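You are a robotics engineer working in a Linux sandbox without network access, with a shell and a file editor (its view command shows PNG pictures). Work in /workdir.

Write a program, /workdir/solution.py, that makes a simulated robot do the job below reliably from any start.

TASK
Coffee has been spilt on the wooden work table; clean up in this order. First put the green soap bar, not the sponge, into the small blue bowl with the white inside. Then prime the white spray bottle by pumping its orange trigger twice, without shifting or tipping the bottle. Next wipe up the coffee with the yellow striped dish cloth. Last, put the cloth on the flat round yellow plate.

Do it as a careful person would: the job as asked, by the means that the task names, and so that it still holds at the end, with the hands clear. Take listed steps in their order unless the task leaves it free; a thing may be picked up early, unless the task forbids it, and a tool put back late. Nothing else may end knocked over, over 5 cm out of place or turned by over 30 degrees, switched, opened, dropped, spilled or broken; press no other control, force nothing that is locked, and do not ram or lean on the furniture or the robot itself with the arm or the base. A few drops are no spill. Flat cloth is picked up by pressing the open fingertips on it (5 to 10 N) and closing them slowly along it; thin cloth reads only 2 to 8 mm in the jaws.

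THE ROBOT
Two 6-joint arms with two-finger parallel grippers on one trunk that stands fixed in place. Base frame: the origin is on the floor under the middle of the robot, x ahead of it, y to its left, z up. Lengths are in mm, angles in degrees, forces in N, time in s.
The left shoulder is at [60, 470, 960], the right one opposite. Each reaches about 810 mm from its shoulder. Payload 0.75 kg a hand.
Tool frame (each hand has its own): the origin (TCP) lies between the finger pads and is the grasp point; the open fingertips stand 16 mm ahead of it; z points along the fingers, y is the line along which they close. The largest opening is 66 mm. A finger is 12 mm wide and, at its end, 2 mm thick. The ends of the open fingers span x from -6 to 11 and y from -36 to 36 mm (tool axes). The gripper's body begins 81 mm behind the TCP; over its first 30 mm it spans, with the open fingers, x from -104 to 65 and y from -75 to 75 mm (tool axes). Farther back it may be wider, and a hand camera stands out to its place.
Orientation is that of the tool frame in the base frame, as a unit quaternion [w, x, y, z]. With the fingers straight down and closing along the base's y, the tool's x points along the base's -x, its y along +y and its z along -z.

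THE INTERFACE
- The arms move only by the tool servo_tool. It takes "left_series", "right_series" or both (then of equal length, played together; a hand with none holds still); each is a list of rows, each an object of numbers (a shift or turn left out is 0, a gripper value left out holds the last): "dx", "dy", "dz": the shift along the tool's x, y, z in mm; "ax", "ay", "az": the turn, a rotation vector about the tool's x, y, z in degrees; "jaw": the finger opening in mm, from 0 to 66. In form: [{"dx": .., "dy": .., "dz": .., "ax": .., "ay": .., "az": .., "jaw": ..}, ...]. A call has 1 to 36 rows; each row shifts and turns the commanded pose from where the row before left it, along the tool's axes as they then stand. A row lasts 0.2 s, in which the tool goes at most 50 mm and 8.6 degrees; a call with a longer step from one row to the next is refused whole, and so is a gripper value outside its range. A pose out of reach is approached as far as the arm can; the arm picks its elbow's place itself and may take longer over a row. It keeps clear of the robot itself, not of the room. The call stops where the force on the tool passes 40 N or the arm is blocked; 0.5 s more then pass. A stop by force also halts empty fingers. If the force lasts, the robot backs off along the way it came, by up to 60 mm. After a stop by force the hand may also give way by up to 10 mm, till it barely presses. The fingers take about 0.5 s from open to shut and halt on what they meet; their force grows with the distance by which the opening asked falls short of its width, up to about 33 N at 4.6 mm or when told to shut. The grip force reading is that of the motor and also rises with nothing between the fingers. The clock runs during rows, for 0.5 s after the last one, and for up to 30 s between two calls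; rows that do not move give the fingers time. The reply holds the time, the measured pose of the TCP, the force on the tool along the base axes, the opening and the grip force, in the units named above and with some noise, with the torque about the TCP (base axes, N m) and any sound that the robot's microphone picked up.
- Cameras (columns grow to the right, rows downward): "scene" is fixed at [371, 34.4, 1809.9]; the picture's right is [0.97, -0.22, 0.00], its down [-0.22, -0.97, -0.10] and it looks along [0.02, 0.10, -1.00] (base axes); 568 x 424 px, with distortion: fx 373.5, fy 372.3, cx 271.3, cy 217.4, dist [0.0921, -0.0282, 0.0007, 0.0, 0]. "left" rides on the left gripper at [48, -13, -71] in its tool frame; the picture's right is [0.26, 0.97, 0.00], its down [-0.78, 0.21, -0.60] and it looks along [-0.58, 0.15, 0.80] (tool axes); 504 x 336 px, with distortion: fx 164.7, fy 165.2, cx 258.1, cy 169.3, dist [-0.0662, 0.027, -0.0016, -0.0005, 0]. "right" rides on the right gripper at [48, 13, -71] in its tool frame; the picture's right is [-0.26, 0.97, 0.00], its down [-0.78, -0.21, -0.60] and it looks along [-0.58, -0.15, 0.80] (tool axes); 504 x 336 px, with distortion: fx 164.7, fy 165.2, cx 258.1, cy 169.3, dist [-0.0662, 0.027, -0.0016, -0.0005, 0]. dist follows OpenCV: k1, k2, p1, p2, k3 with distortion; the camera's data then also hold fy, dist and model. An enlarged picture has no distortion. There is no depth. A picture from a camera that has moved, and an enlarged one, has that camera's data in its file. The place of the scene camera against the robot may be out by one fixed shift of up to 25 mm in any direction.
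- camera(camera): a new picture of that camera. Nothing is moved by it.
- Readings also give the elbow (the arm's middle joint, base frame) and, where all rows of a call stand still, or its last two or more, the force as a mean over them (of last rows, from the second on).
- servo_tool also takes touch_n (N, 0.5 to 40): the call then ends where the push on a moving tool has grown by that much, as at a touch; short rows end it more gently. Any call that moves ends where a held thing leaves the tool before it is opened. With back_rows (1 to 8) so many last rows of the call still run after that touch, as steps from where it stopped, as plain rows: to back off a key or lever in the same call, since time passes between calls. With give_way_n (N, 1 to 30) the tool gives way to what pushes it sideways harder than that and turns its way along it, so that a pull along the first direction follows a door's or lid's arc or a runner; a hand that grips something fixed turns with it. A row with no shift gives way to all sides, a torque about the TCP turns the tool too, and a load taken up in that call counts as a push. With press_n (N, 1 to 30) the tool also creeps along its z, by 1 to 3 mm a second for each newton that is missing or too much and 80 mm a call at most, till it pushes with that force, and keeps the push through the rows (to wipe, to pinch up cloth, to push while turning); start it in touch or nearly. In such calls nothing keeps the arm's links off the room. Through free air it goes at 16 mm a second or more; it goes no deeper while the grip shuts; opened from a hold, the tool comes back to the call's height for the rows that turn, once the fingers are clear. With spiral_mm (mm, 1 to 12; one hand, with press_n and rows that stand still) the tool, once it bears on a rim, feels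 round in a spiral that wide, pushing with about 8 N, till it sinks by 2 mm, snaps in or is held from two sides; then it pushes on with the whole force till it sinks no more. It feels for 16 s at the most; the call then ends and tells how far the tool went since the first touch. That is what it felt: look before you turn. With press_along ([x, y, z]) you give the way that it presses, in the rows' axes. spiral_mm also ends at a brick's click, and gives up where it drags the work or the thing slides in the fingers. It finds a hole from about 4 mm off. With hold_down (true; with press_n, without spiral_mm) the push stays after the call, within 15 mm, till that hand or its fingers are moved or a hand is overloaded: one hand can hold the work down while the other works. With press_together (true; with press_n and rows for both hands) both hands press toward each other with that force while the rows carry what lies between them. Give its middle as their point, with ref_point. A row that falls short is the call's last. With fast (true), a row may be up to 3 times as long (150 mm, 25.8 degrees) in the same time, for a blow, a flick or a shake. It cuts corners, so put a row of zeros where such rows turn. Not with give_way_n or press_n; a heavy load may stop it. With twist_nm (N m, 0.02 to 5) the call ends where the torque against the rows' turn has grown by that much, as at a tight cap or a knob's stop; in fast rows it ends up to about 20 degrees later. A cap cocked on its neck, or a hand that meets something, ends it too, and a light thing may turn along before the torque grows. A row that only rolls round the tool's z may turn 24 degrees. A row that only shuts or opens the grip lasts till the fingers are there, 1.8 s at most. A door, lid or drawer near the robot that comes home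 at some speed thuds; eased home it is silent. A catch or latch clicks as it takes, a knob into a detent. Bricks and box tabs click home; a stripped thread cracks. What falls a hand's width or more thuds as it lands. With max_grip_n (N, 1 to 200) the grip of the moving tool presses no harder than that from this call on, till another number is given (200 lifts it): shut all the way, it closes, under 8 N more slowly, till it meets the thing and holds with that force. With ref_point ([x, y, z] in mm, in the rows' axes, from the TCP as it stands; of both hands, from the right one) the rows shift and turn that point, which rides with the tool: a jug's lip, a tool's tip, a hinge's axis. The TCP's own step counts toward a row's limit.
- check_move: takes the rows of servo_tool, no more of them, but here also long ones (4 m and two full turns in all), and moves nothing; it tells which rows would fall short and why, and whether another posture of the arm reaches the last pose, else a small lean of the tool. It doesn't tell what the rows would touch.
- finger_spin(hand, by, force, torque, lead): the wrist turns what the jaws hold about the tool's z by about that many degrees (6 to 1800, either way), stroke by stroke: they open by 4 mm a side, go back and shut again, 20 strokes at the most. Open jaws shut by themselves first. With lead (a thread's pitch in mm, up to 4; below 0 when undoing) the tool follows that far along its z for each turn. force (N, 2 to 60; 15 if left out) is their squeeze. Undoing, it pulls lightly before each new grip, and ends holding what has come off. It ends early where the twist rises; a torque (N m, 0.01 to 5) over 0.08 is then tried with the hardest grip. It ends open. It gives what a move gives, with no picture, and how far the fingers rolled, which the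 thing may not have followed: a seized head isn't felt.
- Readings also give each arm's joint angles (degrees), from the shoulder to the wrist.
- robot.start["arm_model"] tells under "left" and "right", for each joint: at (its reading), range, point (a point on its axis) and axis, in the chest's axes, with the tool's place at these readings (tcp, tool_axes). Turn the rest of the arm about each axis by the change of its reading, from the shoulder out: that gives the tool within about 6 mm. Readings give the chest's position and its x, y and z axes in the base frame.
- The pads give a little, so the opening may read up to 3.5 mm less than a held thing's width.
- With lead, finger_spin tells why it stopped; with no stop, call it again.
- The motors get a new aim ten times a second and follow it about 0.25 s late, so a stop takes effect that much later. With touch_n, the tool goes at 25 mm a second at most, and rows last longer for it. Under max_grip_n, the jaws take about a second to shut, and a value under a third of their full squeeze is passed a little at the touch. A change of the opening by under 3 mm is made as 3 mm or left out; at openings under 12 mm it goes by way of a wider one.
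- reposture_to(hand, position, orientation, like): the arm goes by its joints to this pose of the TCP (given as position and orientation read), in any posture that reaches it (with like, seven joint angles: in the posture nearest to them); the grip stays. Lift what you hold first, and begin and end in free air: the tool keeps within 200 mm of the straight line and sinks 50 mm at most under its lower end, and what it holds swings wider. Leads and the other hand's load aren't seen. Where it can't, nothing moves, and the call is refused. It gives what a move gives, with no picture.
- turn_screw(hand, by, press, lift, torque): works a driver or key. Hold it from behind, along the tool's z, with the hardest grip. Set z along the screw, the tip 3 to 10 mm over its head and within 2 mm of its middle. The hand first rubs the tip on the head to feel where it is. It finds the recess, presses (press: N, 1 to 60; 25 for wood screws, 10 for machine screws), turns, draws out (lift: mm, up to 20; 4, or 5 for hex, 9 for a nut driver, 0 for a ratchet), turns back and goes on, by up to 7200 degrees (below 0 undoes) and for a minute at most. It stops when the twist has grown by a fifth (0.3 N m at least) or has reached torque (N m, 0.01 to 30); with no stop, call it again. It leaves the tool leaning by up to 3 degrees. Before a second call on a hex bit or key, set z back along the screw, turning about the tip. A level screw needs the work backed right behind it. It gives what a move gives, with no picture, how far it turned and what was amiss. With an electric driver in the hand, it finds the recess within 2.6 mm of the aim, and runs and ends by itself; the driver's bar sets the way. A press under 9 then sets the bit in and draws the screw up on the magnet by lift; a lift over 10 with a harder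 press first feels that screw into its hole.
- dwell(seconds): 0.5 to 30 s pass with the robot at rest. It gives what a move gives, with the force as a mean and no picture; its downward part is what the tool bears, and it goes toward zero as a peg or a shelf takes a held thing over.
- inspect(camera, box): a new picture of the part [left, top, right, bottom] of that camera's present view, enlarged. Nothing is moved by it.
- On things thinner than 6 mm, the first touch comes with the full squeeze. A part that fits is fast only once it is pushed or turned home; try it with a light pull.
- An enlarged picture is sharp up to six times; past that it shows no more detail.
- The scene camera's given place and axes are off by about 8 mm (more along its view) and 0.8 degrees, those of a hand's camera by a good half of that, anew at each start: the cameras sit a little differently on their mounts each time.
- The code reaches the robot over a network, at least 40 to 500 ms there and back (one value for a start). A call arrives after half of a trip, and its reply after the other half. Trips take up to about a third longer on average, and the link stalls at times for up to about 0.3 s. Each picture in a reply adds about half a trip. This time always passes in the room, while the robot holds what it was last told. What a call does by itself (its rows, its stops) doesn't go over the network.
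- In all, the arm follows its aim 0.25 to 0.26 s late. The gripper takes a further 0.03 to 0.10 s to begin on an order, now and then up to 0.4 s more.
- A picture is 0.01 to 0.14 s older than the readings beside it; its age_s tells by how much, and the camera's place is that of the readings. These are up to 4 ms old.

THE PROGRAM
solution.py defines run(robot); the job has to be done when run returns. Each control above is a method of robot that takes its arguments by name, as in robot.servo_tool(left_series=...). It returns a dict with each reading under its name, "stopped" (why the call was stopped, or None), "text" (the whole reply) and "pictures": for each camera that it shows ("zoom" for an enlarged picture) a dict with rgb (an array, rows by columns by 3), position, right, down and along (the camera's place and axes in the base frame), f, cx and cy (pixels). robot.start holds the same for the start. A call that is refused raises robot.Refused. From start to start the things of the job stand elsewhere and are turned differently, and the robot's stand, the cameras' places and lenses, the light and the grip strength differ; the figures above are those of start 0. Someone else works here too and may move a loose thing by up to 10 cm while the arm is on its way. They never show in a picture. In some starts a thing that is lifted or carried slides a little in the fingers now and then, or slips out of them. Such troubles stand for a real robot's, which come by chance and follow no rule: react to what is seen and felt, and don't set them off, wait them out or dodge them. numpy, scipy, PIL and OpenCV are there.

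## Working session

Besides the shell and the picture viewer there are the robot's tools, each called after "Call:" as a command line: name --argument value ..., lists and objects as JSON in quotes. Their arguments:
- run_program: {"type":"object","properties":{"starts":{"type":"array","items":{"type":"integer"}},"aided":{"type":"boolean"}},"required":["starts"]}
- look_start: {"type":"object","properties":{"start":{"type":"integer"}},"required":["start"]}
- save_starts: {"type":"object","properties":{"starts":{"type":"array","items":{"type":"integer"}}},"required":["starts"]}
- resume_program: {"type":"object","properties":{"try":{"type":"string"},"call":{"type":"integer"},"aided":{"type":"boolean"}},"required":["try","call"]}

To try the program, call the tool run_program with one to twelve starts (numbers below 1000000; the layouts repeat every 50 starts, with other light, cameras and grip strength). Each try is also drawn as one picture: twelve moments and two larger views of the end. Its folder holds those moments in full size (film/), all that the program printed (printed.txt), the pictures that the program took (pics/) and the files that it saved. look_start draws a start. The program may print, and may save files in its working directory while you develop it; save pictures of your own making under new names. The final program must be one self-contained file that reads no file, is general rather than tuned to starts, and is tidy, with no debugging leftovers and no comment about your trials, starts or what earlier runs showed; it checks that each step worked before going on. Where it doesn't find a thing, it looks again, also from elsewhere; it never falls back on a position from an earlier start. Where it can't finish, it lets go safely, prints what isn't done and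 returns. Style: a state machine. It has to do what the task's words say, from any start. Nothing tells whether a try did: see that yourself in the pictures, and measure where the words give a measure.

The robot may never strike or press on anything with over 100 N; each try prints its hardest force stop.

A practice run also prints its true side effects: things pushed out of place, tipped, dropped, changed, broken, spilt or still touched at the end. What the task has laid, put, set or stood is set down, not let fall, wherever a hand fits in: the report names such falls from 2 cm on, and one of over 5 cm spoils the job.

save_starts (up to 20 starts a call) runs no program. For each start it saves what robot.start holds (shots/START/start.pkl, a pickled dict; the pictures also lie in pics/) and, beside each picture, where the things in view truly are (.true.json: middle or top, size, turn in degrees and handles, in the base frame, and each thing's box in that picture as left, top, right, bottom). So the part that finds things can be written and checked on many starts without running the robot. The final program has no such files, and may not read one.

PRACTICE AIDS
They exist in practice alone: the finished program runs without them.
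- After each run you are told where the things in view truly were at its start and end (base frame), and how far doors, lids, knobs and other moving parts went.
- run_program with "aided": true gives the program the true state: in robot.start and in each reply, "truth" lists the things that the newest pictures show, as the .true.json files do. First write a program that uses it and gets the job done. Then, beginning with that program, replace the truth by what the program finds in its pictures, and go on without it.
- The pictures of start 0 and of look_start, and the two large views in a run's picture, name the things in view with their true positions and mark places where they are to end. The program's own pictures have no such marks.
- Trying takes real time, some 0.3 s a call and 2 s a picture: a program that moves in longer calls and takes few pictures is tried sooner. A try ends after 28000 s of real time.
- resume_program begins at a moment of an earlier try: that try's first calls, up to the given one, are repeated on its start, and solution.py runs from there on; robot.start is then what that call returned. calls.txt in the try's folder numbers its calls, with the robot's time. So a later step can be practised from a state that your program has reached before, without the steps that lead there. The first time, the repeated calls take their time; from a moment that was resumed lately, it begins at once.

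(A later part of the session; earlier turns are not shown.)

```bash
cd /workdir && sed -n 1,420p src/p4_job.py
```

```text
# ---------------------------------------------------------------- the job

class Job:
    """The state machine: each state does one step, checks it and returns the next state."""

    STEPS = {'soap': 'putting the soap into the bowl', 'bottle': 'pumping the trigger twice',
             'spill': 'wiping up the coffee', 'cloth': 'putting the cloth on the plate'}

    def __init__(self, robot):
        self.robot = robot
        self.left, self.right = Arm(robot, 'left'), Arm(robot, 'right')
        self.table = self.overview = self.surveyed = self.holder = None
        self.things, self.done, self.pumps, self.wipes = {}, set(), 0, 0

    # Looking

    def scene(self):
        return View(self.robot.camera(camera='scene')['pictures']['scene'], self.overview and self.overview.white)

    def close_up(self, place, half):
        pixels = self.overview.project(place + ring(half * 1.2))
        corners = np.clip([pixels.min(0), pixels.max(0)], 0, self.overview.rgb.shape[1::-1])
        reply = self.robot.inspect(camera='scene', box=corners.astype(int).ravel().tolist())
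        return View(reply['pictures']['zoom'], self.overview.white)

    def other_views(self):
        """Further views of the table for as long as more are wanted: from above, then from the hands."""
        yield self.scene()
        for arm, y in ((self.left, 400), (self.left, 170), (self.right, -120)):
            lookout = np.array([310.0, y, TABLE + 230])
            self.travel(arm, lookout, stance(arm.heading_to(level(WORK_MIDDLE + [0, y - 110, 0], 0)), 10))
            view = arm.look(self.table)
            self.park(arm)
            yield view

    def support(self, place):
        """The height of what a thing at this place lies on."""
        if apart(place, self.things['bowl'].place) < BOWL_RADIUS - 15:
            return BOWL_SEAT
        return PLATE_FLOOR if apart(place, self.things['plate'].place) < PLATE_RADIUS - 10 else TABLE

    # Planning and travelling

    def margin(self, arm, place, axes):
        """By how much a pose is out of reach or too near the bottle or the bowl; zero if it is good."""
        points, gaps = place + HAND @ axes.T, []
        if 'bottle' in self.things:
            bottle = self.things['bottle']
            gaps += [gap(points, bottle.place + ahead * bearing(bottle.yaw), BOTTLE_RADIUS, BOTTLE_TOP)
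                     for ahead in (-20, 3, 26)]
        if 'bowl' in self.things:
            gaps.append(gap(points, self.things['bowl'].place, BOWL_RADIUS, BOWL_RIM))
        return min(0, arm.spare_reach(place, axes), min(gaps, default=np.inf) - 10)

    def choose(self, arm, poses):
        """The first good one of these poses, else the nearest to being good."""
        place, axes = max(poses, key=lambda pose: self.margin(arm, *pose))
        if self.margin(arm, place, axes) < -12:
            raise Trouble(f'the {arm.name} hand cannot get there')
        return place, axes

    def travel(self, arm, place, axes, step=30):
        """Goes straight if that way is clear, else by a bend toward the robot."""
        start, turn = arm.place, spin_of(arm.axes.T @ axes)

        def way(bend, share):
            point = start + share * (place - start) - [bend * (1 - abs(2 * share - 1)), 0, 0]
            return point, arm.axes @ spun(share * turn)

        bend = max((0, 40, 80, 130, 190), key=lambda bend: min(
            self.margin(arm, *way(bend, share)) for share in np.linspace(0.15, 0.85, 11)))
        if bend:
            arm.move(*way(bend, 0.5), step)
        arm.move(place, axes, step)

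    def park(self, arm):
        place = np.array([170, arm.shoulder[1] / 2, TABLE + 160])
        if apart(arm.place, place) < 30:
            return
        if arm.place[2] < place[2] - 40:
            arm.move_by((place[2] - 20 - arm.place[2]) * (UP - 0.5 * level(arm.axes[:, 2], 0)), 25)
        axes = stance(arm.heading_to(place), 0)
        if arm.axes[2, 0] > 0.5:
            self.roll_over(arm, level(arm.place - 30 * arm.axes[:, 2], TABLE + 240), arm.axes[:, 2])
        self.travel(arm, place, axes)

    def roll_over(self, arm, place, along):
        """Halfway between a hand that points down and a level one with its camera on top."""
        way = 1 if wrap(azimuth(along) - arm.heading_to(place)) > 0 else -1
        self.travel(arm, place, stance(azimuth(along), 90) @ spun(90 * way * UP))

    def lay_down(self, arm, place, axes):
        """Lowers what the hand holds from a little above this pose until it rests, lets go and withdraws."""
        for height in (40, 28, 18):
            arm.trim(place + height * UP, axes)
        arm.touch_down(4.5, place[2] - 30)
        arm.set_jaw(OPEN)
        arm.rest = None
        arm.move_by(-80 * axes[:, 2] + 25 * UP)

    # States

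    def begin(self):
        for arm in (self.left, self.right):
            self.park(arm)
            arm.set_jaw(OPEN)
        self.overview = self.scene()
        self.table = TableMap(self.overview)
        return self.survey

    def survey(self):
        """Finds the things with both hands out of the way, and picks the first step that is still to do."""
        if self.table is None:
            return self.begin
        for arm in (self.left, self.right):
            self.park(arm)
        finders = {'plate': find_plate, 'bowl': find_bowl, 'bottle': find_bottle, 'cloth': find_cloth,
                   'soap': lambda view: find_soap(view, PLATE_FLOOR + SOAP_HEIGHT)}
        if 'spill' not in self.things:
            finders['spill'] = find_spill
        self.surveyed = self.scene()
        for view in itertools.chain([self.surveyed], self.other_views()):
            seen = {name: finder(view) for name, finder in finders.items()}
            self.things.update({name: thing for name, thing in seen.items() if thing})
            finders = {name: finders[name] for name, thing in seen.items() if not thing}
            if not finders:
                break
        else:
            raise Trouble('not to be seen: ' + ', '.join(finders))
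        self.done -= {'soap', 'cloth'}
        if self.support(self.things['soap'].place) != BOWL_SEAT:
            return self.take_soap
        self.done.add('soap')
        if 'bottle' not in self.done:
            return self.prime
        on_plate = np.mean(apart(self.things['cloth'].points, self.things['plate'].place) < PLATE_RADIUS)
        if 'spill' not in self.done or on_plate < 0.7:
            return self.take_cloth
        self.done.add('cloth')
        return None

    def soap_grip(self):
        """Across the soap's narrow side, leaning as little as the reach to it and to the bowl allows."""
        arm, soap, bowl = self.left, self.things['soap'], self.things['bowl']
        radial = arm.heading_to(soap.place) - 30
        heading = radial + wrap(soap.yaw - radial, 180)
        above_bowl = level(bowl.place, BOWL_RIM + 55)
        tilts = [tilt for tilt in (15, 22, 29, 36)
                 if arm.spare_reach(above_bowl, stance(arm.heading_to(above_bowl), tilt)) > 20] or [43]
        tip = level(soap.place + 10 * bearing(heading), self.support(soap.place) + 12)
        return self.choose(arm, [pose_of(tip, heading + flip, tilt) for flip in (0, 180) for tilt in tilts])

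    def take_soap(self):
        arm = self.left
        place, axes = self.soap_grip()
        self.travel(arm, place - 115 * axes[:, 2], axes)
        for back in (75, 50, 32, 20):
            before = self.things['soap']
            soap = find_soap(arm.look(self.table), self.support(before.place) + SOAP_HEIGHT, before.place, 160)
            if not soap:
                raise Trouble('the soap is no longer there')
            self.things['soap'] = soap
            if apart(soap.place, before.place) > 25:
                arm.move_by(-back / 2 * axes[:, 2] + 20 * UP)
                return self.take_soap
            place, axes = self.soap_grip()
            arm.trim(place - back * axes[:, 2], axes)
        for back in (10, 0):
            arm.trim(place - back * axes[:, 2], axes)
        arm.set_jaw(0)
        arm.rest = place, axes
        arm.move_by(55 * UP)
        if not 25 < arm.opening < 62:
            raise Trouble('the soap is not in the fingers')
        return self.put_soap

    def put_soap(self):
        arm = self.left
        taken_place, taken_axes = arm.rest
        tilt = np.degrees(np.arccos(-taken_axes[2, 2]))
        grip_height = taken_place[2] - self.support(taken_place)
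        bowl = self.things['bowl']
        above = level(bowl.place, BOWL_RIM + 30 + grip_height)
        above, axes = self.choose(arm, [(above, stance(arm.heading_to(above) + swing, tilt + more))
                                        for more in (0, 7, 14) for swing in (-15, 0, -30, 15, -45, 30, -60, 45)])
        if arm.place[2] < above[2]:
            arm.move(level(arm.place, above[2] + 8), arm.axes, 15)
        self.travel(arm, above + 5 * UP, axes, 20)
        view = arm.look(self.table)
        seen = find_bowl(view, near=bowl.place, half=120, least=0.15)
        if not seen:
            raise Trouble('the bowl is no longer there')
        self.things['bowl'] = seen
        if apart(seen.place, bowl.place) > 25:
            return self.put_soap
        soap = find_soap(view, arm.place[2] - grip_height + SOAP_HEIGHT, arm.place, 80)
        hold = arm.place - soap.place if soap else np.zeros(3)
        self.lay_down(arm, level(seen.place + hold, BOWL_SEAT + grip_height), axes)
        return self.survey

    def prime(self):
        """Pinches the trigger against the collar from the side, so that no force is left to push the bottle."""
        arm, bottle = self.left, self.things['bottle']
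        side = 1 if bearing(bottle.yaw + 90) @ (bottle.place - level([0, 300], TABLE)) > 0 else -1
        forward, along = bearing(bottle.yaw), side * bearing(bottle.yaw + 90)
        axes, shape = stance(azimuth(along), 90) @ spun(180 * UP), head_shape(side)
        head = Thing(level(bottle.place, COLLAR), bottle.yaw)

        def goal(back):
            return head.place + 15 * forward - 6 * UP - back * along

        self.roll_over(arm, goal(185) + 40 * UP, along)
        arm.move(goal(150), axes)
        fine = (((4, 8, 4, 0), (1, 2, 1, 1)), ((1.5, 3, 1.5, 0), (0.25, 0.5, 0.25, 1)))
        for reach, backs in ((24, (95, 68, 50)), (8, (42, 35)), (4, (29, 23, 16, 10, 5))):
            head, score = shape.fit(arm.look(self.table), head, ((reach, reach, reach, 0), 2), *fine)
            if score < 0.4:
                raise Trouble('the head of the bottle is not where it was')
            for back in backs:
                if (goal(back) - arm.place) @ along > 2:
                    (arm.move if back > 90 else arm.trim)(goal(back), axes)
        if abs((arm.place - goal(5)) @ forward) > 3:
            raise Trouble('the fingers are not round the trigger')
        while self.pumps < 2:
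            self.pump(arm, side)
        self.done.add('bottle')
        self.back_out(arm)
        return self.survey

    def pump(self, arm, side):
        """One stroke; the wrist swings along so that the finger behind the collar stays where it is."""
        def swing(distance, jaw):
            return row((0, -side * distance, 0), (np.degrees(side * distance / WRIST_TO_TCP), 0, 0), jaw=jaw)

        reply = arm.play([swing(2, 60), swing(2.5, 55), swing(2.5, 50), swing(2, 45), swing(0, 39), row(), row()])
        pumped = 'click' in str(reply.get('heard')) or 41 < arm.opening < 48.5
        self.pumps += pumped
        arm.play([swing(0, 48), swing(0, 52), swing(-2, 56), swing(-2, 60), swing(-2.5, OPEN), swing(-2.5, OPEN),
                  row(), row()])
        if not pumped:
            raise Trouble('the trigger did not go all the way')

    def back_out(self, arm):
        """Dips the fingers under the trigger's tip, gets the neck midway between them and withdraws."""
        place, axes = arm.place, arm.axes
        along, forward = bearing(azimuth(axes[:, 2])), bearing(self.things['bottle'].yaw)
        for dip, aft, back in ((9, 0, 0), (16, 0, 0), (21, 9, 0), (21, 13, 12)):
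            arm.trim(place - dip * UP - aft * forward - back * along, spun(dip / 2 * np.cross(UP, along)) @ axes)
        arm.move_by(-45 * along + 10 * UP, 8)
        arm.move_by(-90 * along + 30 * UP, 25)

    def cloth_grips(self, arm):
        """Poses for pinching the middle of the cloth's widest part."""
        cloth = self.things['cloth']
        inner = cloth.points[cloth.depths > min(40, 0.7 * cloth.depths.max())]
        middle = inner[apart(inner, cloth.place).argmin()]
        tip = level(middle, self.support(middle) + 4)
        radial = arm.heading_to(tip)
        return [pose_of(tip, heading, tilt) for tilt in (25, 32, 39)
                for heading in (0, radial, radial - 30, radial + 30, radial - 60)]

    def take_cloth(self):
        arms = (self.left, self.right) if 'spill' in self.done else (self.right, self.left)
        arm = max(arms, key=lambda arm: max(self.margin(arm, *pose) for pose in self.cloth_grips(arm)))
        place, axes = self.choose(arm, self.cloth_grips(arm))
        self.travel(arm, place - 115 * axes[:, 2], axes)
        for back in (65, 40, 28):
            arm.look(self.table)
            arm.trim(place - back * axes[:, 2], axes)
        if cloth_has_moved(self.surveyed, self.scene(), self.things['cloth']):
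            return self.survey
        arm.look(self.table)
        arm.trim(place + 14 * UP, axes)
        arm.touch_down(12, place[2] - 25)
        arm.set_jaw(*np.linspace(62, 0, 16))
        if arm.opening < 1:
            raise Trouble('the cloth is not in the fingers')
        self.holder, arm.rest = arm, (arm.place, axes)
        return self.carry_cloth if 'spill' in self.done else self.wipe

    def slide(self, arm, spot, heading):
        """Slides the cloth along the table to a spot, or as near to it as the hand can get."""
        rest_place, rest_axes = arm.rest
        tip = level(spot, (rest_place + TCP_TO_TIP * rest_axes[:, 2])[2] - 8)
        arm.move(*self.choose(arm, [pose_of(tip - short * bearing(heading), heading, tilt)
                                    for short in range(0, 160, 8) for tilt in (30, 35, 40, 45)]), 10)
        if arm.opening < 1:
            raise Trouble('the cloth has slipped out')

    def wipe(self):
        """Rubs to and fro in three lanes, draws the cloth aside and looks at what is left."""
        arm, spill = self.holder, self.things['spill']
        way = np.array([0, -np.sign(arm.shoulder[1]), 0])
        middle = spill.place
        for _ in range(3):
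            for lane, end in itertools.product((0, -28, 28), (-55, 40, -55)):
                spot = middle + [lane, 0, 0] + end * way
                self.slide(arm, spot, arm.heading_to(spot))
            self.slide(arm, spill.place - 160 * way, 0)
            remains = find_remains(self.close_up(spill.place, 110), spill)
            if len(remains) < 0.01 * len(spill.points):
                break
            middle = remains.mean(0)
        if len(remains) > 0.08 * len(spill.points):
            raise Trouble('coffee is left on the table')
        self.done.add('spill')
        return self.carry_cloth

    def carry_cloth(self):
        arm = self.holder
        arm.move_by(-70 * arm.axes[:, 2] + 90 * UP)
        if arm.opening < 1:
            raise Trouble('the cloth has slipped out')
        return self.put_cloth if arm is self.left else self.hand_over

    def hand_over(self):
        """The right hand holds the cloth up, and the left one takes the peak that stands out of those fingers."""
        giver, taker, axes = self.right, self.left, stance(-90, 65)
        tip_to_peak, peak_to_grip = 10 * bearing(70) + 23 * UP, axes @ [11, 4, -13]

        def margin(tip):
            grip = tip + tip_to_peak + peak_to_grip
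            return min(self.margin(giver, *pose_of(tip, 70, 45)),
                       *(self.margin(taker, grip - back * axes[:, 2], axes) for back in (0, 50, 100)))

        xs = self.things['spill'].place[0] - np.arange(55, 130, 8)
        self.travel(giver, *pose_of(max(lattice(xs, [-20, 0, -40], [TABLE + 185]), key=margin), 70, 45), 20)
        peak = expected = giver.place + TCP_TO_TIP * giver.axes[:, 2] + tip_to_peak
        self.travel(taker, peak + peak_to_grip - 105 * axes[:, 2], stance(-90, 45))
        views = [taker.look(self.table)]
        taker.move(peak + peak_to_grip - 75 * axes[:, 2], axes)
        for back in (45, 22, 9):
            views.append(taker.view())
            peak = find_peak(views, expected)
            if peak is None:
                raise Trouble('the top of the cloth is not to be seen')
            taker.trim(peak + peak_to_grip - back * axes[:, 2], axes)
        grip = peak + peak_to_grip
        for _ in range(4):
            taker.trim(grip, axes)
            taker.set_jaw(0)
            width = taker.opening
            if 1 < width < 7:
                giver.set_jaw(OPEN)
                if giver.opening > OPEN - 10:
                    break
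                giver.set_jaw(0)
            taker.set_jaw(OPEN)
            grip = grip + axes @ ([5, 0, 5] if width <= 1 else [0, 0, -8])
        else:
            raise Trouble('the cloth did not get into the left hand')
        self.holder, taker.rest, giver.rest = taker, self.plate_pose(), None
        taker.move_by(-60 * axes[:, 2])
        self.park(giver)
        if taker.opening < 1:
            raise Trouble('the cloth has slipped out')
        return self.put_cloth

    def plate_pose(self):
        tip = level(self.things['plate'].place, PLATE_FLOOR + 10)
        radial = self.left.heading_to(tip)
        return self.choose(self.left, [pose_of(tip, radial + swing, tilt)
                                       for tilt in (25, 35, 45) for swing in (-40, -20, -60, 0, 20)])

    def put_cloth(self):
        arm = self.left
        place, axes = self.plate_pose()
        self.travel(arm, level(place, TABLE + 215), axes, 20)
        arm.look(self.table)
        before = self.things['plate']
        plate = find_plate(self.scene(), near=before.place, half=120)
        if plate and apart(plate.place, before.place) > 15:
            self.things['plate'] = plate
            return self.put_cloth
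        arm.move(place + 55 * UP, axes, 10)
        self.lay_down(arm, place, axes)
        return self.survey

    def recover(self):
        """Frees the empty hands and sets down what is still held."""
        for arm in (self.left, self.right):
            if arm.rest is None or arm.opening < 1:
                arm.rest = None
                arm.set_jaw(OPEN)
                if arm.axes[2, 0] > 0.5 and apart(arm.place, self.things['bottle'].place) < 130:
                    self.back_out(arm)
                self.park(arm)
        for arm in (self.left, self.right):
            if arm.rest:
                place, axes = arm.rest
                if apart(arm.place, place) > 30:
                    self.travel(arm, level(place, max(arm.place[2], place[2] + 45)), axes, 20)
                self.lay_down(arm, place, axes)
        return self.survey


def run(robot):
    job = Job(robot)
    state, visits, troubles = job.begin, Counter(), 0
    while state:
        visits[state.__name__] += 1
        try:
            if visits[state.__name__] > 8 and state not in (job.survey, job.recover):
                raise Trouble('tried too often')
            following = state()
        except (Trouble, robot.Refused) as trouble:
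            print(f'{state.__name__}: {trouble}')
            troubles += 1
            following = job.recover if troubles <= MOST_TROUBLES + 2 else None
        state = None if troubles > MOST_TROUBLES and following == job.survey else following
    undone = [text for step, text in Job.STEPS.items() if step not in job.done]
    print('Not done: ' + '; '.join(undone) if undone else 'All done.')
```

```bash
cd /workdir && sed -n '421,$p' src/p4_job.py
```

```text
(no output)
```

```bash
cd /workdir && cat dev/tail.py build.sh dev/ed.py dev/views.py dev/t4.py dev/t6.py; ls; ls runs | tail -20; cat shots/32/pics/*scene.true.json 2>/dev/null | head -c 2500; ls shots/32 shots/32/pics
```

```text
# ======== development logging
import pickle as _pickle, sys as _sys
np.set_printoptions(precision=1, suppress=True, linewidth=200)
_LOG = open('log.txt', 'w'); _VIEWS = []; _T = [0.0]
def _say(*a):
    print(f'{_T[0]:6.1f}', *a, file=_LOG, flush=True)
def _where():
    f = _sys._getframe(2); names = []
    while f and f.f_code.co_name not in ('run', '_run'):
        if not f.f_code.co_name.startswith(('_', '<')) and f.f_code.co_name not in ('play', 'command'): names.append(f.f_code.co_name)
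        f = f.f_back
    return '/'.join(names[::-1])
class _Robot:
    def __init__(s, robot): s.r = robot; s.start = robot.start; s.Refused = robot.Refused; s.last = robot.start; s.n = 0
    def __getattr__(s, name):
        def call(**kw):
            s.last = r = getattr(s.r, name)(**kw); s.n += 1
            if 't' in r: _T[0] = r['t']
            if r.get('truth') and name in ('camera', 'inspect'):
                _say('      truth', *[f"{t['name'][-10:]}={t.get('centre')}/{t.get('yaw','')}/{t.get('tilt','')}" for t in r['truth'] if t['name'] in ('olive oil soap bar', 'small blue bowl', 'spray bottle', 'dish cloth', 'side plate')])
            elif r.get('truth') and 'prime' in _where():
                _say('      bottle', *[f"{t.get('centre')}/{t.get('yaw','')}/{t.get('tilt','')} {t.get('now','')}" for t in r['truth'] if t['name'].startswith('spray bottle')])
            return r
        return call
_play = Arm.play
def _play2(s, rows, **kw):
    try: return _play(s, rows, **kw)
    finally:
        r = s.robot.last
        extra = [k + '=' + str(r[k])[:150] for k in r if k not in ('text', 'truth', 'pictures', 'stopped', 't', 'arm_model') and not k.startswith(('left_', 'right_', 'chest')) and 'joints allow' not in k and 'stops so far' not in k and 'stopped in' not in k]
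        _say(f"#{s.robot.n} {s.name[0]} {_where()} P={s.place} e={s.reading - s.aim} F={np.array(r[s.name + '_wrist_force']).round()} q={np.array(r[s.name + '_joint angles']).round().astype(int)[[0,1,3,4,5,6]]} j={s.opening}", ('STOP ' + r['stopped'][:200]) if r['stopped'] else '', *extra)
Arm.play = _play2
def _keep(v, tag):
    _VIEWS.append(dict(tag=tag, rgb=v.rgb, origin=v.origin, axes=v.axes, lens=v.lens, dist=v.distortion, white=v.white))
    _pickle.dump(_VIEWS[-1], open(f'view{len(_VIEWS) - 1:03d}.pkl', 'wb')); return len(_VIEWS) - 1
_look = Arm.look
def _look2(s, *a):
    old = s.shift; v = _look(s, *a)
    _say(f"   look v{_keep(v, _where())} {'NOFIX' if old is s.shift else ''} shift={s.shift} twist={spin_of(s.twist)} P={s.place} level={s.axes[2,1]*66:.1f} mount={s.mount[0]} {s.mount_fit:.2f} white={v.white}")
    return v
Arm.look = _look2
_view = Arm.view
def _view2(s):
    v = _view(s)
    if _sys._getframe(1).f_code.co_name != 'look': _say(f'   view v{_keep(v, _where())}')
    return v
Arm.view = _view2
def _wrap_view(name):
    old = getattr(Job, name)
    def new(s, *a):
        v = old(s, *a); _say(f'   {name} v{_keep(v, _where())}'); return v
    setattr(Job, name, new)
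_wrap_view('scene'); _wrap_view('close_up')
_fit = Shape.fit; _SC = []
def _fit2(s, *a):
    r = _fit(s, *a); _SC.append(round(float(r[1]), 2))
    if _sys._getframe(1).f_code.co_name[:5] not in ("find_", "<gene"): _say('   fit', r[0].place, r[0].yaw, _SC.pop())
    return r
Shape.fit = _fit2
def _wrap_find(name):
    old = globals()[name]
    def new(*a, **k):
        _SC.clear(); t = old(*a, **k)
        _say('   ' + name, None if t is None else (len(t) if t.ndim > 1 else f'{t} off {t - a[1]}') if isinstance(t, np.ndarray) else (f'{t.place} yaw {t.yaw:.0f}' if isinstance(t, Thing) else f'{t.place} n={len(t.points)} depth={t.depths.max():.0f}'), _SC[-2:] if len(_SC) < 9 else [max(_SC[:18])] + _SC[18:]); return t
    globals()[name] = new
for _n in [n for n in list(globals()) if n.startswith('find_') and n != 'find_round']: _wrap_find(_n)
_run = run
def run(robot):
    _run(_Robot(robot))
#!/bin/bash
cd /workdir
cat src/p1_base.py src/p2_vision.py src/p3_arm.py src/p4_job.py > solution.py
[ "$1" = final ] || cat dev/tail.py >> solution.py
python3 -m py_compile solution.py && wc -l solution.py
class F:
    def __init__(s,n): s.p='/workdir/src/'+{1:'p1_base',2:'p2_vision',3:'p3_arm',4:'p4_job'}[n]+'.py'; s.s=open(s.p).read()
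    def rep(s,a,b):
        assert s.s.count(a)==1,(s.s.count(a),a)
        s.s=s.s.replace(a,b); open(s.p,'w').write(s.s)
    def between(s,a,b,new):
        assert s.s.count(a)==1,(s.s.count(a),a)
        i=s.s.index(a); j=s.s.index(b,i+1) if b else len(s.s)
        s.s=s.s[:i]+new+s.s[j:]; open(s.p,'w').write(s.s)
import sys,pickle; sys.path.insert(0,'/workdir/dev')
import cv2,numpy as np,glob
from mont import mont
def get(run,i):
    d=sorted(glob.glob(f'/workdir/runs/{run}*'),key=len)[0]
    return pickle.load(open(f'{d}/view{int(i):03d}.pkl','rb'))
if __name__=='__main__':
    ims=[]
    for a in sys.argv[2:]:
        if ':' in a: run,a=a.split(':')
        v=get(run,a); im=v['rgb'][...,::-1].copy()
        if im.shape[1]!=504: im=cv2.resize(im,None,fx=min(504/im.shape[1],376/im.shape[0]),fy=min(504/im.shape[1],376/im.shape[0]),interpolation=cv2.INTER_AREA)
        cv2.putText(im,f"{run}:{a} {v['tag']}",(3,14),0,.45,(255,0,255),1); ims.append(im)
    mont(ims,int(sys.argv[1]),w=1520)
import sys; sys.path.insert(0,'/workdir/dev')
from t1 import *
from views import get
def view(run,i):
    d=get(run,i); L=d['lens']
    return View(dict(rgb=d['rgb'],position=d['origin'],right=d['axes'][:,0],down=d['axes'][:,1],along=d['axes'][:,2],f=L[0,0],fy=L[1,1],cx=L[0,2],cy=L[1,2],dist=d['dist']),d['white'])
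if __name__=='__main__':
    run=sys.argv[1]; c=np.array([530,30,860.]); ims=[]
    def top(i): v=view(run,i); return Overhead(v,TABLE,c,170,.7).of(v.rgb).astype(np.float32)
    a=top(sys.argv[2]); ims.append(a[...,::-1].astype(np.uint8))
    for i in sys.argv[3:]:
        b=top(i); g=np.median((b+5)/(a+5),axis=(0,1)); r=cv2.GaussianBlur((b+5)/(a+5)/g,(0,0),1.5)
        print(i,g,np.percentile(r,[5,10,25,50],axis=(0,1)).round(2).tolist())
        ims+= [b[...,::-1].astype(np.uint8),np.clip(128+(r-1)*500,0,255).astype(np.uint8)[...,::-1]]
    mont(ims,3,w=1460)
import sys,pickle; sys.path.insert(0,'/workdir/dev')
for p in ('p1_base','p2_vision','p3_arm','p4_job'): exec(open(f'/workdir/src/{p}.py').read())
np.set_printoptions(precision=1, suppress=True, linewidth=170)
D=pickle.load(open('/workdir/dev/things.pkl','rb'))
def mk(name):
    a=Arm.__new__(Arm); a.name=name; a.shoulder=SHOULDERS[name]; a.shift=np.zeros(3); return a
def job_for(s):
    F,T=D[s]; sh=np.r_[np.array(T['side plate']['centre'][:2])-[520,370],0]
    j=Job.__new__(Job); j.left=mk('left'); j.right=mk('right')
    b=np.array(T['small blue bowl']['centre']) if 'small blue bowl' in T else sh+[430,145,0]
    j.things=dict(bowl=Thing(b,0),bottle=Thing(sh+[590,167,860],0),plate=Thing(sh+[520,370,879],0),spill=Thing(sh+[529,30,860],0))
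    return j,sh
if __name__=='__main__':
  for s in (0,1,4,5,8,9,12,25,26,32,37,10):
    j,sh=job_for(s); print(s,sh[:2],j.things['bowl'].place[:2]-sh[:2])
    for y in (50,30,10,-10):
        line=[]
        for x in (440,460,480,500,530):
            tip=sh+[x,y,866]; rad=j.left.heading_to(tip); best=None
            for tilt in (25,32,39,45):
                for h in (0,-15,15,30,45,-30):
                    m=j.margin(j.left,*pose_of(tip,rad+h,tilt))
                    if best is None or m>best[0]: best=(m,tilt,h)
            line.append('%4.0f t%d h%3d'%best)
        print('   y',y,' | '.join(line))
__pycache__
build.sh
dev
pics
runs
shots
solution.py
src
start0
013_start0
014_start0
015_start0
016_start0
017_start0
018_start0
019_start0
020_start12
020_start15
020_start32
021_start1
021_start15
021_start32
021_start9
022_start11
022_start17
022_start28
022_start32
022_start4
022_start9
{"time_s": 0.0, "things": [{"name": "olive oil soap bar", "centre": [570.0, 270.0, 884.0], "size": [80.0, 55.0, 32.0], "yaw": -90.0, "tilt": 0, "foot_top_z": [868.0, 900.0], "box": [170, 306, 207, 352]}, {"name": "grater bowl", "top": [479.0, 58.0, 867.0], "size": [50.0, 50.0], "yaw": -7.0}, {"name": "spray bottle trigger", "centre": [640.0, 31.0, 1085.0], "handles": [[640.0, 24.0, 1080.0]], "moves": "turns", "axis": [1.0, 0.0, 0.0], "pivot": [640.0, 35.0, 1108.0], "now": -0.0, "shut_open": [0.0, 20.0], "box": [167, 175, 171, 183]}, {"name": "dish cloth", "centre": [560.0, -217.0, 862.0], "corners": [[672.0, -271.0, 861.0], [666.0, -162.0, 861.0], [448.0, -167.0, 861.0], [452.0, -277.0, 861.0]], "top_z": 872.0, "own_corners": [[448.0, -167.0, 861.0], [449.0, -168.0, 863.0], [664.0, -163.0, 863.0], [666.0, -162.0, 861.0]], "lies_open": 0.54, "box": [192, 92, 292, 148]}, {"name": "side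 plate", "centre": [570.0, 270.0, 869.0], "size": [180.0, 180.0, 19.0], "yaw": -90.0, "tilt": 0, "foot_top_z": [860.0, 879.0], "box": [144, 284, 234, 376]}, {"name": "green olive", "centre": [524.0, 700.0, 876.0], "size": [24.0, 19.0, 19.0], "yaw": 32.0, "tilt": 0, "foot_top_z": [867.0, 886.0]}, {"name": "green olive", "centre": [543.0, 673.0, 876.0], "size": [24.0, 19.0, 19.0], "yaw": -25.0, "tilt": 0, "foot_top_z": [867.0, 886.0]}, {"name": "green olive", "centre": [551.0, 713.0, 876.0], "size": [24.0, 19.0, 19.0], "yaw": 83.0, "tilt": 0, "foot_top_z": [867.0, 886.0]}, {"name": "green olive", "centre": [567.0, 736.0, 876.0], "size": [24.0, 19.0, 19.0], "yaw": -61.0, "tilt": 0, "foot_top_z": [867.0, 886.0]}, {"name": "green olive", "centre": [564.0, 689.0, 876.0], "size": [24.0, 19.0, 19.0], "yaw": -47.0, "tilt": 0, "foot_top_z": [867.0, 886.0]}, {"name": "olive dish", "centre": [560.0, 700.0, 875.0], "size": [140.0, 133.0, 29.0], "yaw": 90.0, "tilt": 0, "foot_top_z": [860.0, 889.0]}, {"name": "green olive", "centre": [590.0, 693.0, 876.0], "size": [24.0, 19.0, 19.0], "yaw": 70.0, "tilt": 0, "foot_top_z": [867.0, 886.0]}, {"name": "green olive", "centre": [592.0, 720.0, 876.0], "size": [24.0, 19.0, 19.0], "yaw": 102.0, "tilt": 0, "foot_top_z": [867.0, 886.0]}, {"name": "bean beaker", "centre": [540.0, 920.0, 903.0], "size": [74.0, 74.0, 85.0], "yaw": 90.0, "tilt": 0, "foot_top_z": [860.0, 945.0]}, {"name": "small blue bowl", "centre": [479.0, 58.0, 891.0], "size": [124.0, 118.0, 61.0], "yaw": -7.0, "tilt": 0, "foot_top_z": [860.0, 921.0], "box": [223, 204, 283, 261]}, {"name":shots/32:
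pics
start.pkl

shots/32/pics:
000_left.json
000_left.png
000_left.true.json
000_right.json
000_right.png
000_right.true.json
000_scene.json
000_scene.png
000_scene.true.json
```

```bash
cd /workdir && grep -v "truth" runs/022_start32/log.txt | cut -c1-200 | sed -n 1,110p
```

```text
   4.4 #1 l begin/park/travel/move P=[ 169.3  240.2 1014.3] e=[-0.7  5.2 -5.7] F=[-3. 11. -4.] q=[ 65 -18 118  -1  82   0] j=66.0 
   5.9 #2 l begin/set_jaw P=[ 169.4  239.8 1014.6] e=[-0.6  4.8 -5.4] F=[-3. 10. -3.] q=[ 65 -18 118  -1  82   0] j=66.0 
   8.8 #3 r begin/park/travel/move P=[ 172.4 -234.2 1018.7] e=[ 2.4  0.8 -1.3] F=[ 5. 12.  5.] q=[ 65 -18 116   0  82   0] j=66.0 
  10.2 #4 r begin/set_jaw P=[ 172.2 -234.4 1018.5] e=[ 2.2  0.6 -1.5] F=[ 7. 10.  5.] q=[ 65 -18 116   0  82   0] j=66.0 
  10.2    scene v0
  10.2    scene v1
  10.2    find_plate [570. 258. 879.] yaw 0 [0.79]
  10.2    find_bowl [479.  47. 921.] yaw 0 [0.73]
  10.2    find_bottle [635.  59. 860.] yaw 272 [0.8, 0.67]
  10.2    find_cloth [ 556.9 -227.8  868. ] n=5593 depth=52 []
  10.2    find_soap [569.  258.5 900. ] yaw 90 [0.51]
  10.2    find_spill [576.6 -76.  860. ] n=1111 depth=30 []
  15.8 #7 l take_soap/travel/move P=[568.  313.8 992.6] e=[-1.   1.6 -2.3] F=[-22.   2.  -6.] q=[  7  33  60  28  85 -84] j=66.0 
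  15.8    look v2  shift=[ -0.4 -13.3  -0.7] twist=[-1.3  0.3  4. ] P=[567.6 300.5 991.9] level=3.5 mount=[ 49.8 -13.3 -74.8] 0.93 white=[255. 255. 253.]
  15.8    find_soap [569. 258. 900.] yaw 90 [0.55]
  18.6 #9 l take_soap/trim P=[568.9 283.7 965.7] e=[-1.1  3.  -1.3] F=[-21.   5.  -4.] q=[ 10  36  57  23  85 -78] j=66.0 
  18.6    look v3  shift=[  0.5 -14.2   0. ] twist=[-1.2  0.4  4. ] P=[569.8 282.8 966.4] level=-0.5 mount=[ 49.8 -13.3 -74.8] 0.93 white=[249. 240. 234.]
  18.6    find_soap [569.5 257.5 900. ] yaw 90 [0.59]
  21.2 #11 l take_soap/trim P=[573.1 271.7 944.9] e=[2.5 2.3 2. ] F=[ 4. -0.  7.] q=[ 12  37  60  22  80 -78] j=66.0 
  21.2    look v4  shift=[ -0.6 -14.2  -0.4] twist=[-1.4  0.3  4. ] P=[572.  271.7 944.5] level=0.9 mount=[ 49.8 -13.3 -74.8] 0.93 white=[255. 255. 255.]
  21.2    find_soap [568.5 255.  900. ] yaw 90 [0.54]
  23.8 #13 l take_soap/trim P=[567.1 263.9 925.5] e=[1.1 3.  2.6] F=[3. 0. 7.] q=[ 13  37  62  22  77 -78] j=66.0 
  23.8    look v5  shift=[  0.2 -14.   -0.5] twist=[-1.3  0.1  4.1] P=[567.9 264.1 925.4] level=0.1 mount=[ 49.8 -13.3 -74.8] 0.93 white=[255. 255. 255.]
  23.8    find_soap None []
  26.3 #15 l recover/set_jaw P=[567.4 264.  924.2] e=[0.6 2.9 1.4] F=[2. 0. 6.] q=[ 13  37  63  22  77 -78] j=66.0 
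  28.0 #16 l recover/park/move_by P=[566.6 275.1 973.5] e=[ -0.2  -0.1 -25.1] F=[-1. -1. -8.] q=[ 12  38  53  22  89 -74] j=66.0 
  31.6 #17 l recover/park/travel/move P=[ 172.8  233.9 1012.8] e=[ 2.8 -1.1 -7.2] F=[  6. -12.   2.] q=[ 63 -19 119   0  82   2] j=66.0 
  33.1 #18 r recover/set_jaw P=[ 171.2 -235.  1018.2] e=[ 1.2 -0.  -1.8] F=[2. 4. 0.] q=[ 65 -18 117   0  82   0] j=66.0 
  33.1    scene v6
  33.1    find_plate [570. 258. 879.] yaw 0 [0.79]
  33.1    find_bowl [479.  47. 921.] yaw 0 [0.73]
  33.1    find_bottle [635.  59. 860.] yaw 272 [0.8, 0.67]
  33.1    find_cloth [ 557.  -227.8  868. ] n=5594 depth=52 []
  33.1    find_soap [569.  258.5 900. ] yaw 90 [0.52]
  38.1 #20 l take_soap/travel/move P=[567.3 298.  998.1] e=[-1.7  0.3 -3.8] F=[-24.   3.  -8.] q=[ 10  34  53  21  90 -76] j=66.0 
  38.1    look v7  shift=[ -0.2 -13.5  -2.1] twist=[-1.7 -0.1  4.2] P=[566.9 298.5 996.5] level=0.5 mount=[ 49.8 -13.3 -74.8] 0.93 white=[255. 252. 244.]
  38.1    find_soap [570.5 259.5 900. ] yaw 91 [0.63]
  40.6 #22 l take_soap/trim P=[572.6 285.4 968.2] e=[ 0.9  1.9 -0.3] F=[2. 0. 6.] q=[ 10  36  56  22  85 -76] j=66.0 
  40.6    look v8  shift=[  0.3 -13.8  -0.6] twist=[-1.3  0.1  4. ] P=[573.1 285.1 969.7] level=-0.1 mount=[ 49.8 -13.3 -74.8] 0.93 white=[252. 244. 237.]
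  40.6    find_soap [569.8 257.6 900. ] yaw 89 [0.6]
  43.0 #24 l take_soap/trim P=[571.8 274.1 943.2] e=[2.7 3.5 1.3] F=[3. 0. 6.] q=[ 12  37  59  22  81 -78] j=66.0 
  43.0    look v9  shift=[ -0.8 -14.8  -0.5] twist=[-1.5  0.4  3.9] P=[570.7 273.1 943.3] level=0.3 mount=[ 49.8 -13.3 -74.8] 0.93 white=[255. 255. 254.]
  43.0    find_soap [568.8 255.1 900. ] yaw 91 [0.54]
  45.5 #26 l take_soap/trim P=[567.6 263.5 925.3] e=[1.6 3.8 1.7] F=[4. 0. 6.] q=[ 13  38  62  22  78 -78] j=66.0 
  45.5    look v10  shift=[ -0.1 -14.   -0.3] twist=[-1.3  0.1  4.1] P=[568.3 264.3 925.5] level=-0.1 mount=[ 49.8 -13.3 -74.8] 0.93 white=[255. 255. 254.]
  45.5    find_soap None []
  48.2 #28 l recover/set_jaw P=[567.9 264.2 924.6] e=[1.2 3.7 0.8] F=[ 3. -0.  6.] q=[ 13  38  62  22  78 -78] j=66.0 
  49.8 #29 l recover/park/move_by P=[568.3 274.6 978.1] e=[  1.6  -0.  -21.1] F=[-6. -0. -8.] q=[ 12  38  51  22  90 -74] j=66.0 
  53.5 #30 l recover/park/travel/move P=[ 172.   233.3 1013. ] e=[ 2.  -1.7 -7. ] F=[ 5. -8. -0.] q=[ 63 -19 119   0  82   2] j=66.0 
  55.0 #31 r recover/set_jaw P=[ 171.1 -235.2 1019.2] e=[ 1.1 -0.2 -0.8] F=[2. 2. 0.] q=[ 65 -18 117   0  82   0] j=66.0 
  55.0    scene v11
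  55.0    find_plate [570. 258. 879.] yaw 0 [0.79]
  55.0    find_bowl [479.  47. 921.] yaw 0 [0.73]
  55.0    find_bottle [635.  59. 860.] yaw 272 [0.8, 0.67]
  55.0    find_cloth [ 557.  -227.8  868. ] n=5586 depth=52 []
  55.0    find_soap [569.  258.5 900. ] yaw 90 [0.52]
  60.3 #33 l take_soap/travel/move P=[ 569.5  298.3 1000.3] e=[ 0.5  0.6 -1.5] F=[-25.   3.  -8.] q=[ 10  35  52  21  91 -76] j=66.0 
  60.3    look v12  shift=[  0.1 -14.3  -0.7] twist=[-1.4  0.3  3.9] P=[569.7 298.  999.9] level=0.1 mount=[ 49.8 -13.3 -74.8] 0.93 white=[255. 254. 249.]
  60.3    find_soap [570.5 258.  900. ] yaw 91 [0.62]
  62.8 #35 l take_soap/trim P=[571.2 285.4 968.7] e=[1.6 3.8 2.4] F=[3. 1. 7.] q=[ 10  36  57  22  85 -77] j=66.0 
  62.8    look v13  shift=[  0.2 -14.   -0.7] twist=[-1.3  0.1  3.9] P=[571.3 285.7 968.7] level=-0.0 mount=[ 49.8 -13.3 -74.8] 0.93 white=[255. 255. 251.]
  62.8    find_soap [570.  257.5 900. ] yaw 89 [0.56]
  65.2 #37 l take_soap/trim P=[569.4 273.3 940.2] e=[0.8 4.7 1.1] F=[5. 0. 5.] q=[ 12  37  60  22  80 -79] j=66.0 
  65.2    look v14  shift=[  0.2 -14.2  -0.8] twist=[-1.2  0.1  4.1] P=[569.4 273.1 940.1] level=0.1 mount=[ 49.8 -13.3 -74.8] 0.93 white=[255. 255. 254.]
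  65.2    find_soap [569.5 255.5 900. ] yaw 90 [0.54]
  67.4 #39 l take_soap/trim P=[570.3 263.3 925.6] e=[1.7 4.4 1.9] F=[3. 0. 6.] q=[ 13  38  62  22  77 -78] j=66.0 
  67.4    look v15  shift=[ -0.  -14.6  -0.6] twist=[-1.3  0.2  4. ] P=[570.1 262.9 925.8] level=0.4 mount=[ 49.8 -13.3 -74.8] 0.93 white=[255. 255. 255.]
  67.4    find_soap None []
  70.0 #41 l recover/set_jaw P=[569.7 262.8 924.5] e=[1.3 4.3 0.6] F=[ 4. -0.  5.] q=[ 13  38  62  22  77 -78] j=66.0 
  71.7 #42 l recover/park/move_by P=[569.5 272.5 977.3] e=[  1.2  -0.1 -22.2] F=[-4.  1. -8.] q=[ 12  38  51  22  90 -74] j=66.0 
  75.3 #43 l recover/park/travel/move P=[ 173.   234.8 1014.6] e=[ 3.  -0.2 -5.4] F=[  7. -12.   2.] q=[ 62 -20 119   0  82   2] j=66.0 
  76.8 #44 r recover/set_jaw P=[ 170.9 -235.4 1019.8] e=[ 0.9 -0.4 -0.2] F=[ 0.  2. -0.] q=[ 65 -18 117   0  82   0] j=66.0 
  76.8    scene v16
  76.8    find_plate [570. 258. 879.] yaw 0 [0.79]
  76.8    find_bowl [479.  47. 921.] yaw 0 [0.73]
  76.8    find_bottle [635.   58.5 860. ] yaw 272 [0.8, 0.67]
  76.8    find_cloth [ 557.  -227.7  868. ] n=5608 depth=52 []
  76.8    find_soap [569.  258.5 900. ] yaw 90 [0.51]
  81.9 #46 l take_soap/travel/move P=[567.2 297.6 998.5] e=[-1.8 -0.1 -3.4] F=[-25.   3.  -7.] q=[ 10  34  53  21  90 -76] j=66.0 
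  81.9    look v17  shift=[ -0.1 -14.2  -0.8] twist=[-1.4  0.2  4. ] P=[567.1 298.  998.3] level=0.2 mount=[ 49.8 -13.3 -74.8] 0.93 white=[255. 255. 254.]
  81.9    find_soap [570.  257.5 900. ] yaw 92 [0.58]
  84.8 #48 l take_soap/trim P=[571.1 284.7 968.6] e=[0.1 2.9 0.5] F=[5. 0. 7.] q=[ 10  36  57  22  84 -76] j=66.0 
  84.8    look v18  shift=[ -0.9 -15.4  -0.5] twist=[-1.6  0.5  3.6] P=[570.3 283.5 968.9] level=0.3 mount=[ 49.8 -13.3 -74.8] 0.93 white=[253. 245. 238.]
  84.8    find_soap [569.  257.5 900. ] yaw 92 [0.59]
  87.4 #50 l take_soap/trim P=[568.7 273.2 942.3] e=[0.4 3.7 1.2] F=[ 4. -1.  6.] q=[ 12  36  62  23  79 -77] j=66.0 
  87.4    look v19  shift=[ -0.1 -13.6  -1.5] twist=[-1.3 -0.1  4.3] P=[569.5 275.  941.3] level=-0.0 mount=[ 49.8 -13.3 -74.8] 0.93 white=[255. 253. 248.]
  87.4    find_soap [569.5 256.  900. ] yaw 89 [0.57]
  89.7 #52 l take_soap/trim P=[568.1 265.  921.2] e=[-1.1  4.6 -2.5] F=[-20.   5.  -1.] q=[ 13  38  62  22  78 -78] j=66.0 
  89.7    look v20  shift=[ -0.  -14.4  -1.1] twist=[-1.3  0.1  4.1] P=[568.2 264.2 921.6] level=-0.4 mount=[ 49.8 -13.3 -74.8] 0.93 white=[254. 248. 242.]
  89.7    find_soap [569.  256.5 900. ] yaw 91 [0.54]
  91.7 #54 l take_soap/trim P=[571.4 259.7 916.5] e=[1.3 4.2 0.2] F=[ 5. -0.  6.] q=[ 13  38  62  22  76 -78] j=66.0 
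  92.8 #55 l take_soap/trim P=[569.5 256.9 906. ] e=[1.8 4.7 1.7] F=[3. 1. 6.] q=[ 14  39  64  23  74 -77] j=66.0 
  93.8 #56 l take_soap/trim P=[568.  252.2 893.6] e=[0.8 4.3 0.1] F=[-12.   3.   2.] q=[ 14  40  64  23  73 -77] j=66.0 
  95.5 #57 l take_soap/set_jaw P=[568.2 251.9 893.5] e=[ 1.  4. -0.] F=[-7.  3.  3.] q=[ 14  40  64  23  73 -77] j=54.3 
  97.2 #58 l take_soap/move_by P=[566.2 252.  922.6] e=[ -1.    4.1 -25.9] F=[-2.  1. -9.] q=[ 14  40  58  22  81 -74] j=54.3 
  98.6 #59 l put_soap/move P=[566.1 254.9 973.4] e=[ -0.1   2.9 -12.8] F=[-16.   4.  -9.] q=[ 14  40  48  21  92 -69] j=54.3 
 101.9 #60 l put_soap/travel/move P=[478.7  50.9 972.4] e=[ -0.3   3.9 -10.8] F=[-14.  13.  -5.] q=[ 42  34  58   8  69 -17] j=54.3 
 101.9    look v21  shift=[ -1.3 -15.7   5.3] twist=[-0.3 -1.4  4. ] P=[477.4  49.6 978.8] level=-0.5 mount=[ 49.8 -13.3 -74.8] 0.93 white=[229. 215. 206.]
 101.9    find_bowl [479.  46. 921.] yaw 0 [0.42]
 101.9    find_soap [467.6  61.6 983.6] yaw 116 [0.42]
 104.7 #62 l put_soap/lay_down/trim P=[488.5  34.9 965.8] e=[-0.6  4.8 -9.2] F=[-18.  18.  -5.] q=[ 42  38  53   7  69 -16] j=54.3 
 105.8 #63 l put_soap/lay_down/trim P=[491.1  32.3 957.2] e=[ 1.7  3.1 -4.2] F=[ 3. -2.  4.] q=[ 42  39  54   7  67 -16] j=54.3 
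 106.8 #64 l put_soap/lay_down/trim P=[490.2  32.2 945.2] e=[ 3.1  1.3 -1.2] F=[ 7. -7.  8.] q=[ 42  39  56   7  64 -16] j=54.3 
 107.9 #65 l put_soap/lay_down/touch_down/move_by P=[488.7  33.1 940.9] e=[ 1.6  2.2 -2.5] F=[ 4. -3.  6.] q=[ 42  39  57   8  64 -16] j=54.3 
 109.0 #66 l put_soap/lay_down/touch_down/move_by P=[488.1  34.1 937.1] e=[ 1.   3.2 -3.3] F=[ 2. -2.  5.] q=[ 42  39  58   8  64 -16] j=54.3 
 110.0 #67 l put_soap/lay_down/touch_down/move_by P=[488.3  33.8 933.9] e=[ 1.2  2.9 -3.5] F=[ 3. -2.  5.] q=[ 42  39  58   8  63 -16] j=54.3 
 111.1 #68 l put_soap/lay_down/touch_down/move_by P=[488.2  34.3 931.2] e=[ 1.1  3.4 -3.2] F=[ 3. -2.  6.] q=[ 42  39  59   8  62 -16] j=54.3 
 112.2 #69 l put_soap/lay_down/touch_down/move_by P=[488.7  33.6 930.7] e=[ 1.6  2.7 -0.7] F=[ 3. -3. 10.] q=[ 42  39  59   8  62 -17] j=54.3 
 113.2 #70 l put_soap/lay_down/touch_down/move_by P=[489.5  32.9 930.6] e=[2.4 2.  2.2] F=[ 9. -8. 15.] q=[ 42  39  59   8  62 -17] j=54.3 
 114.9 #71 l put_soap/lay_down/set_jaw P=[488.1  33.9 925.5] e=[ 1.   3.  -2.9] F=[ 2. -1.  5.] q=[ 42  40  59   8  62 -17] j=66.0 
```

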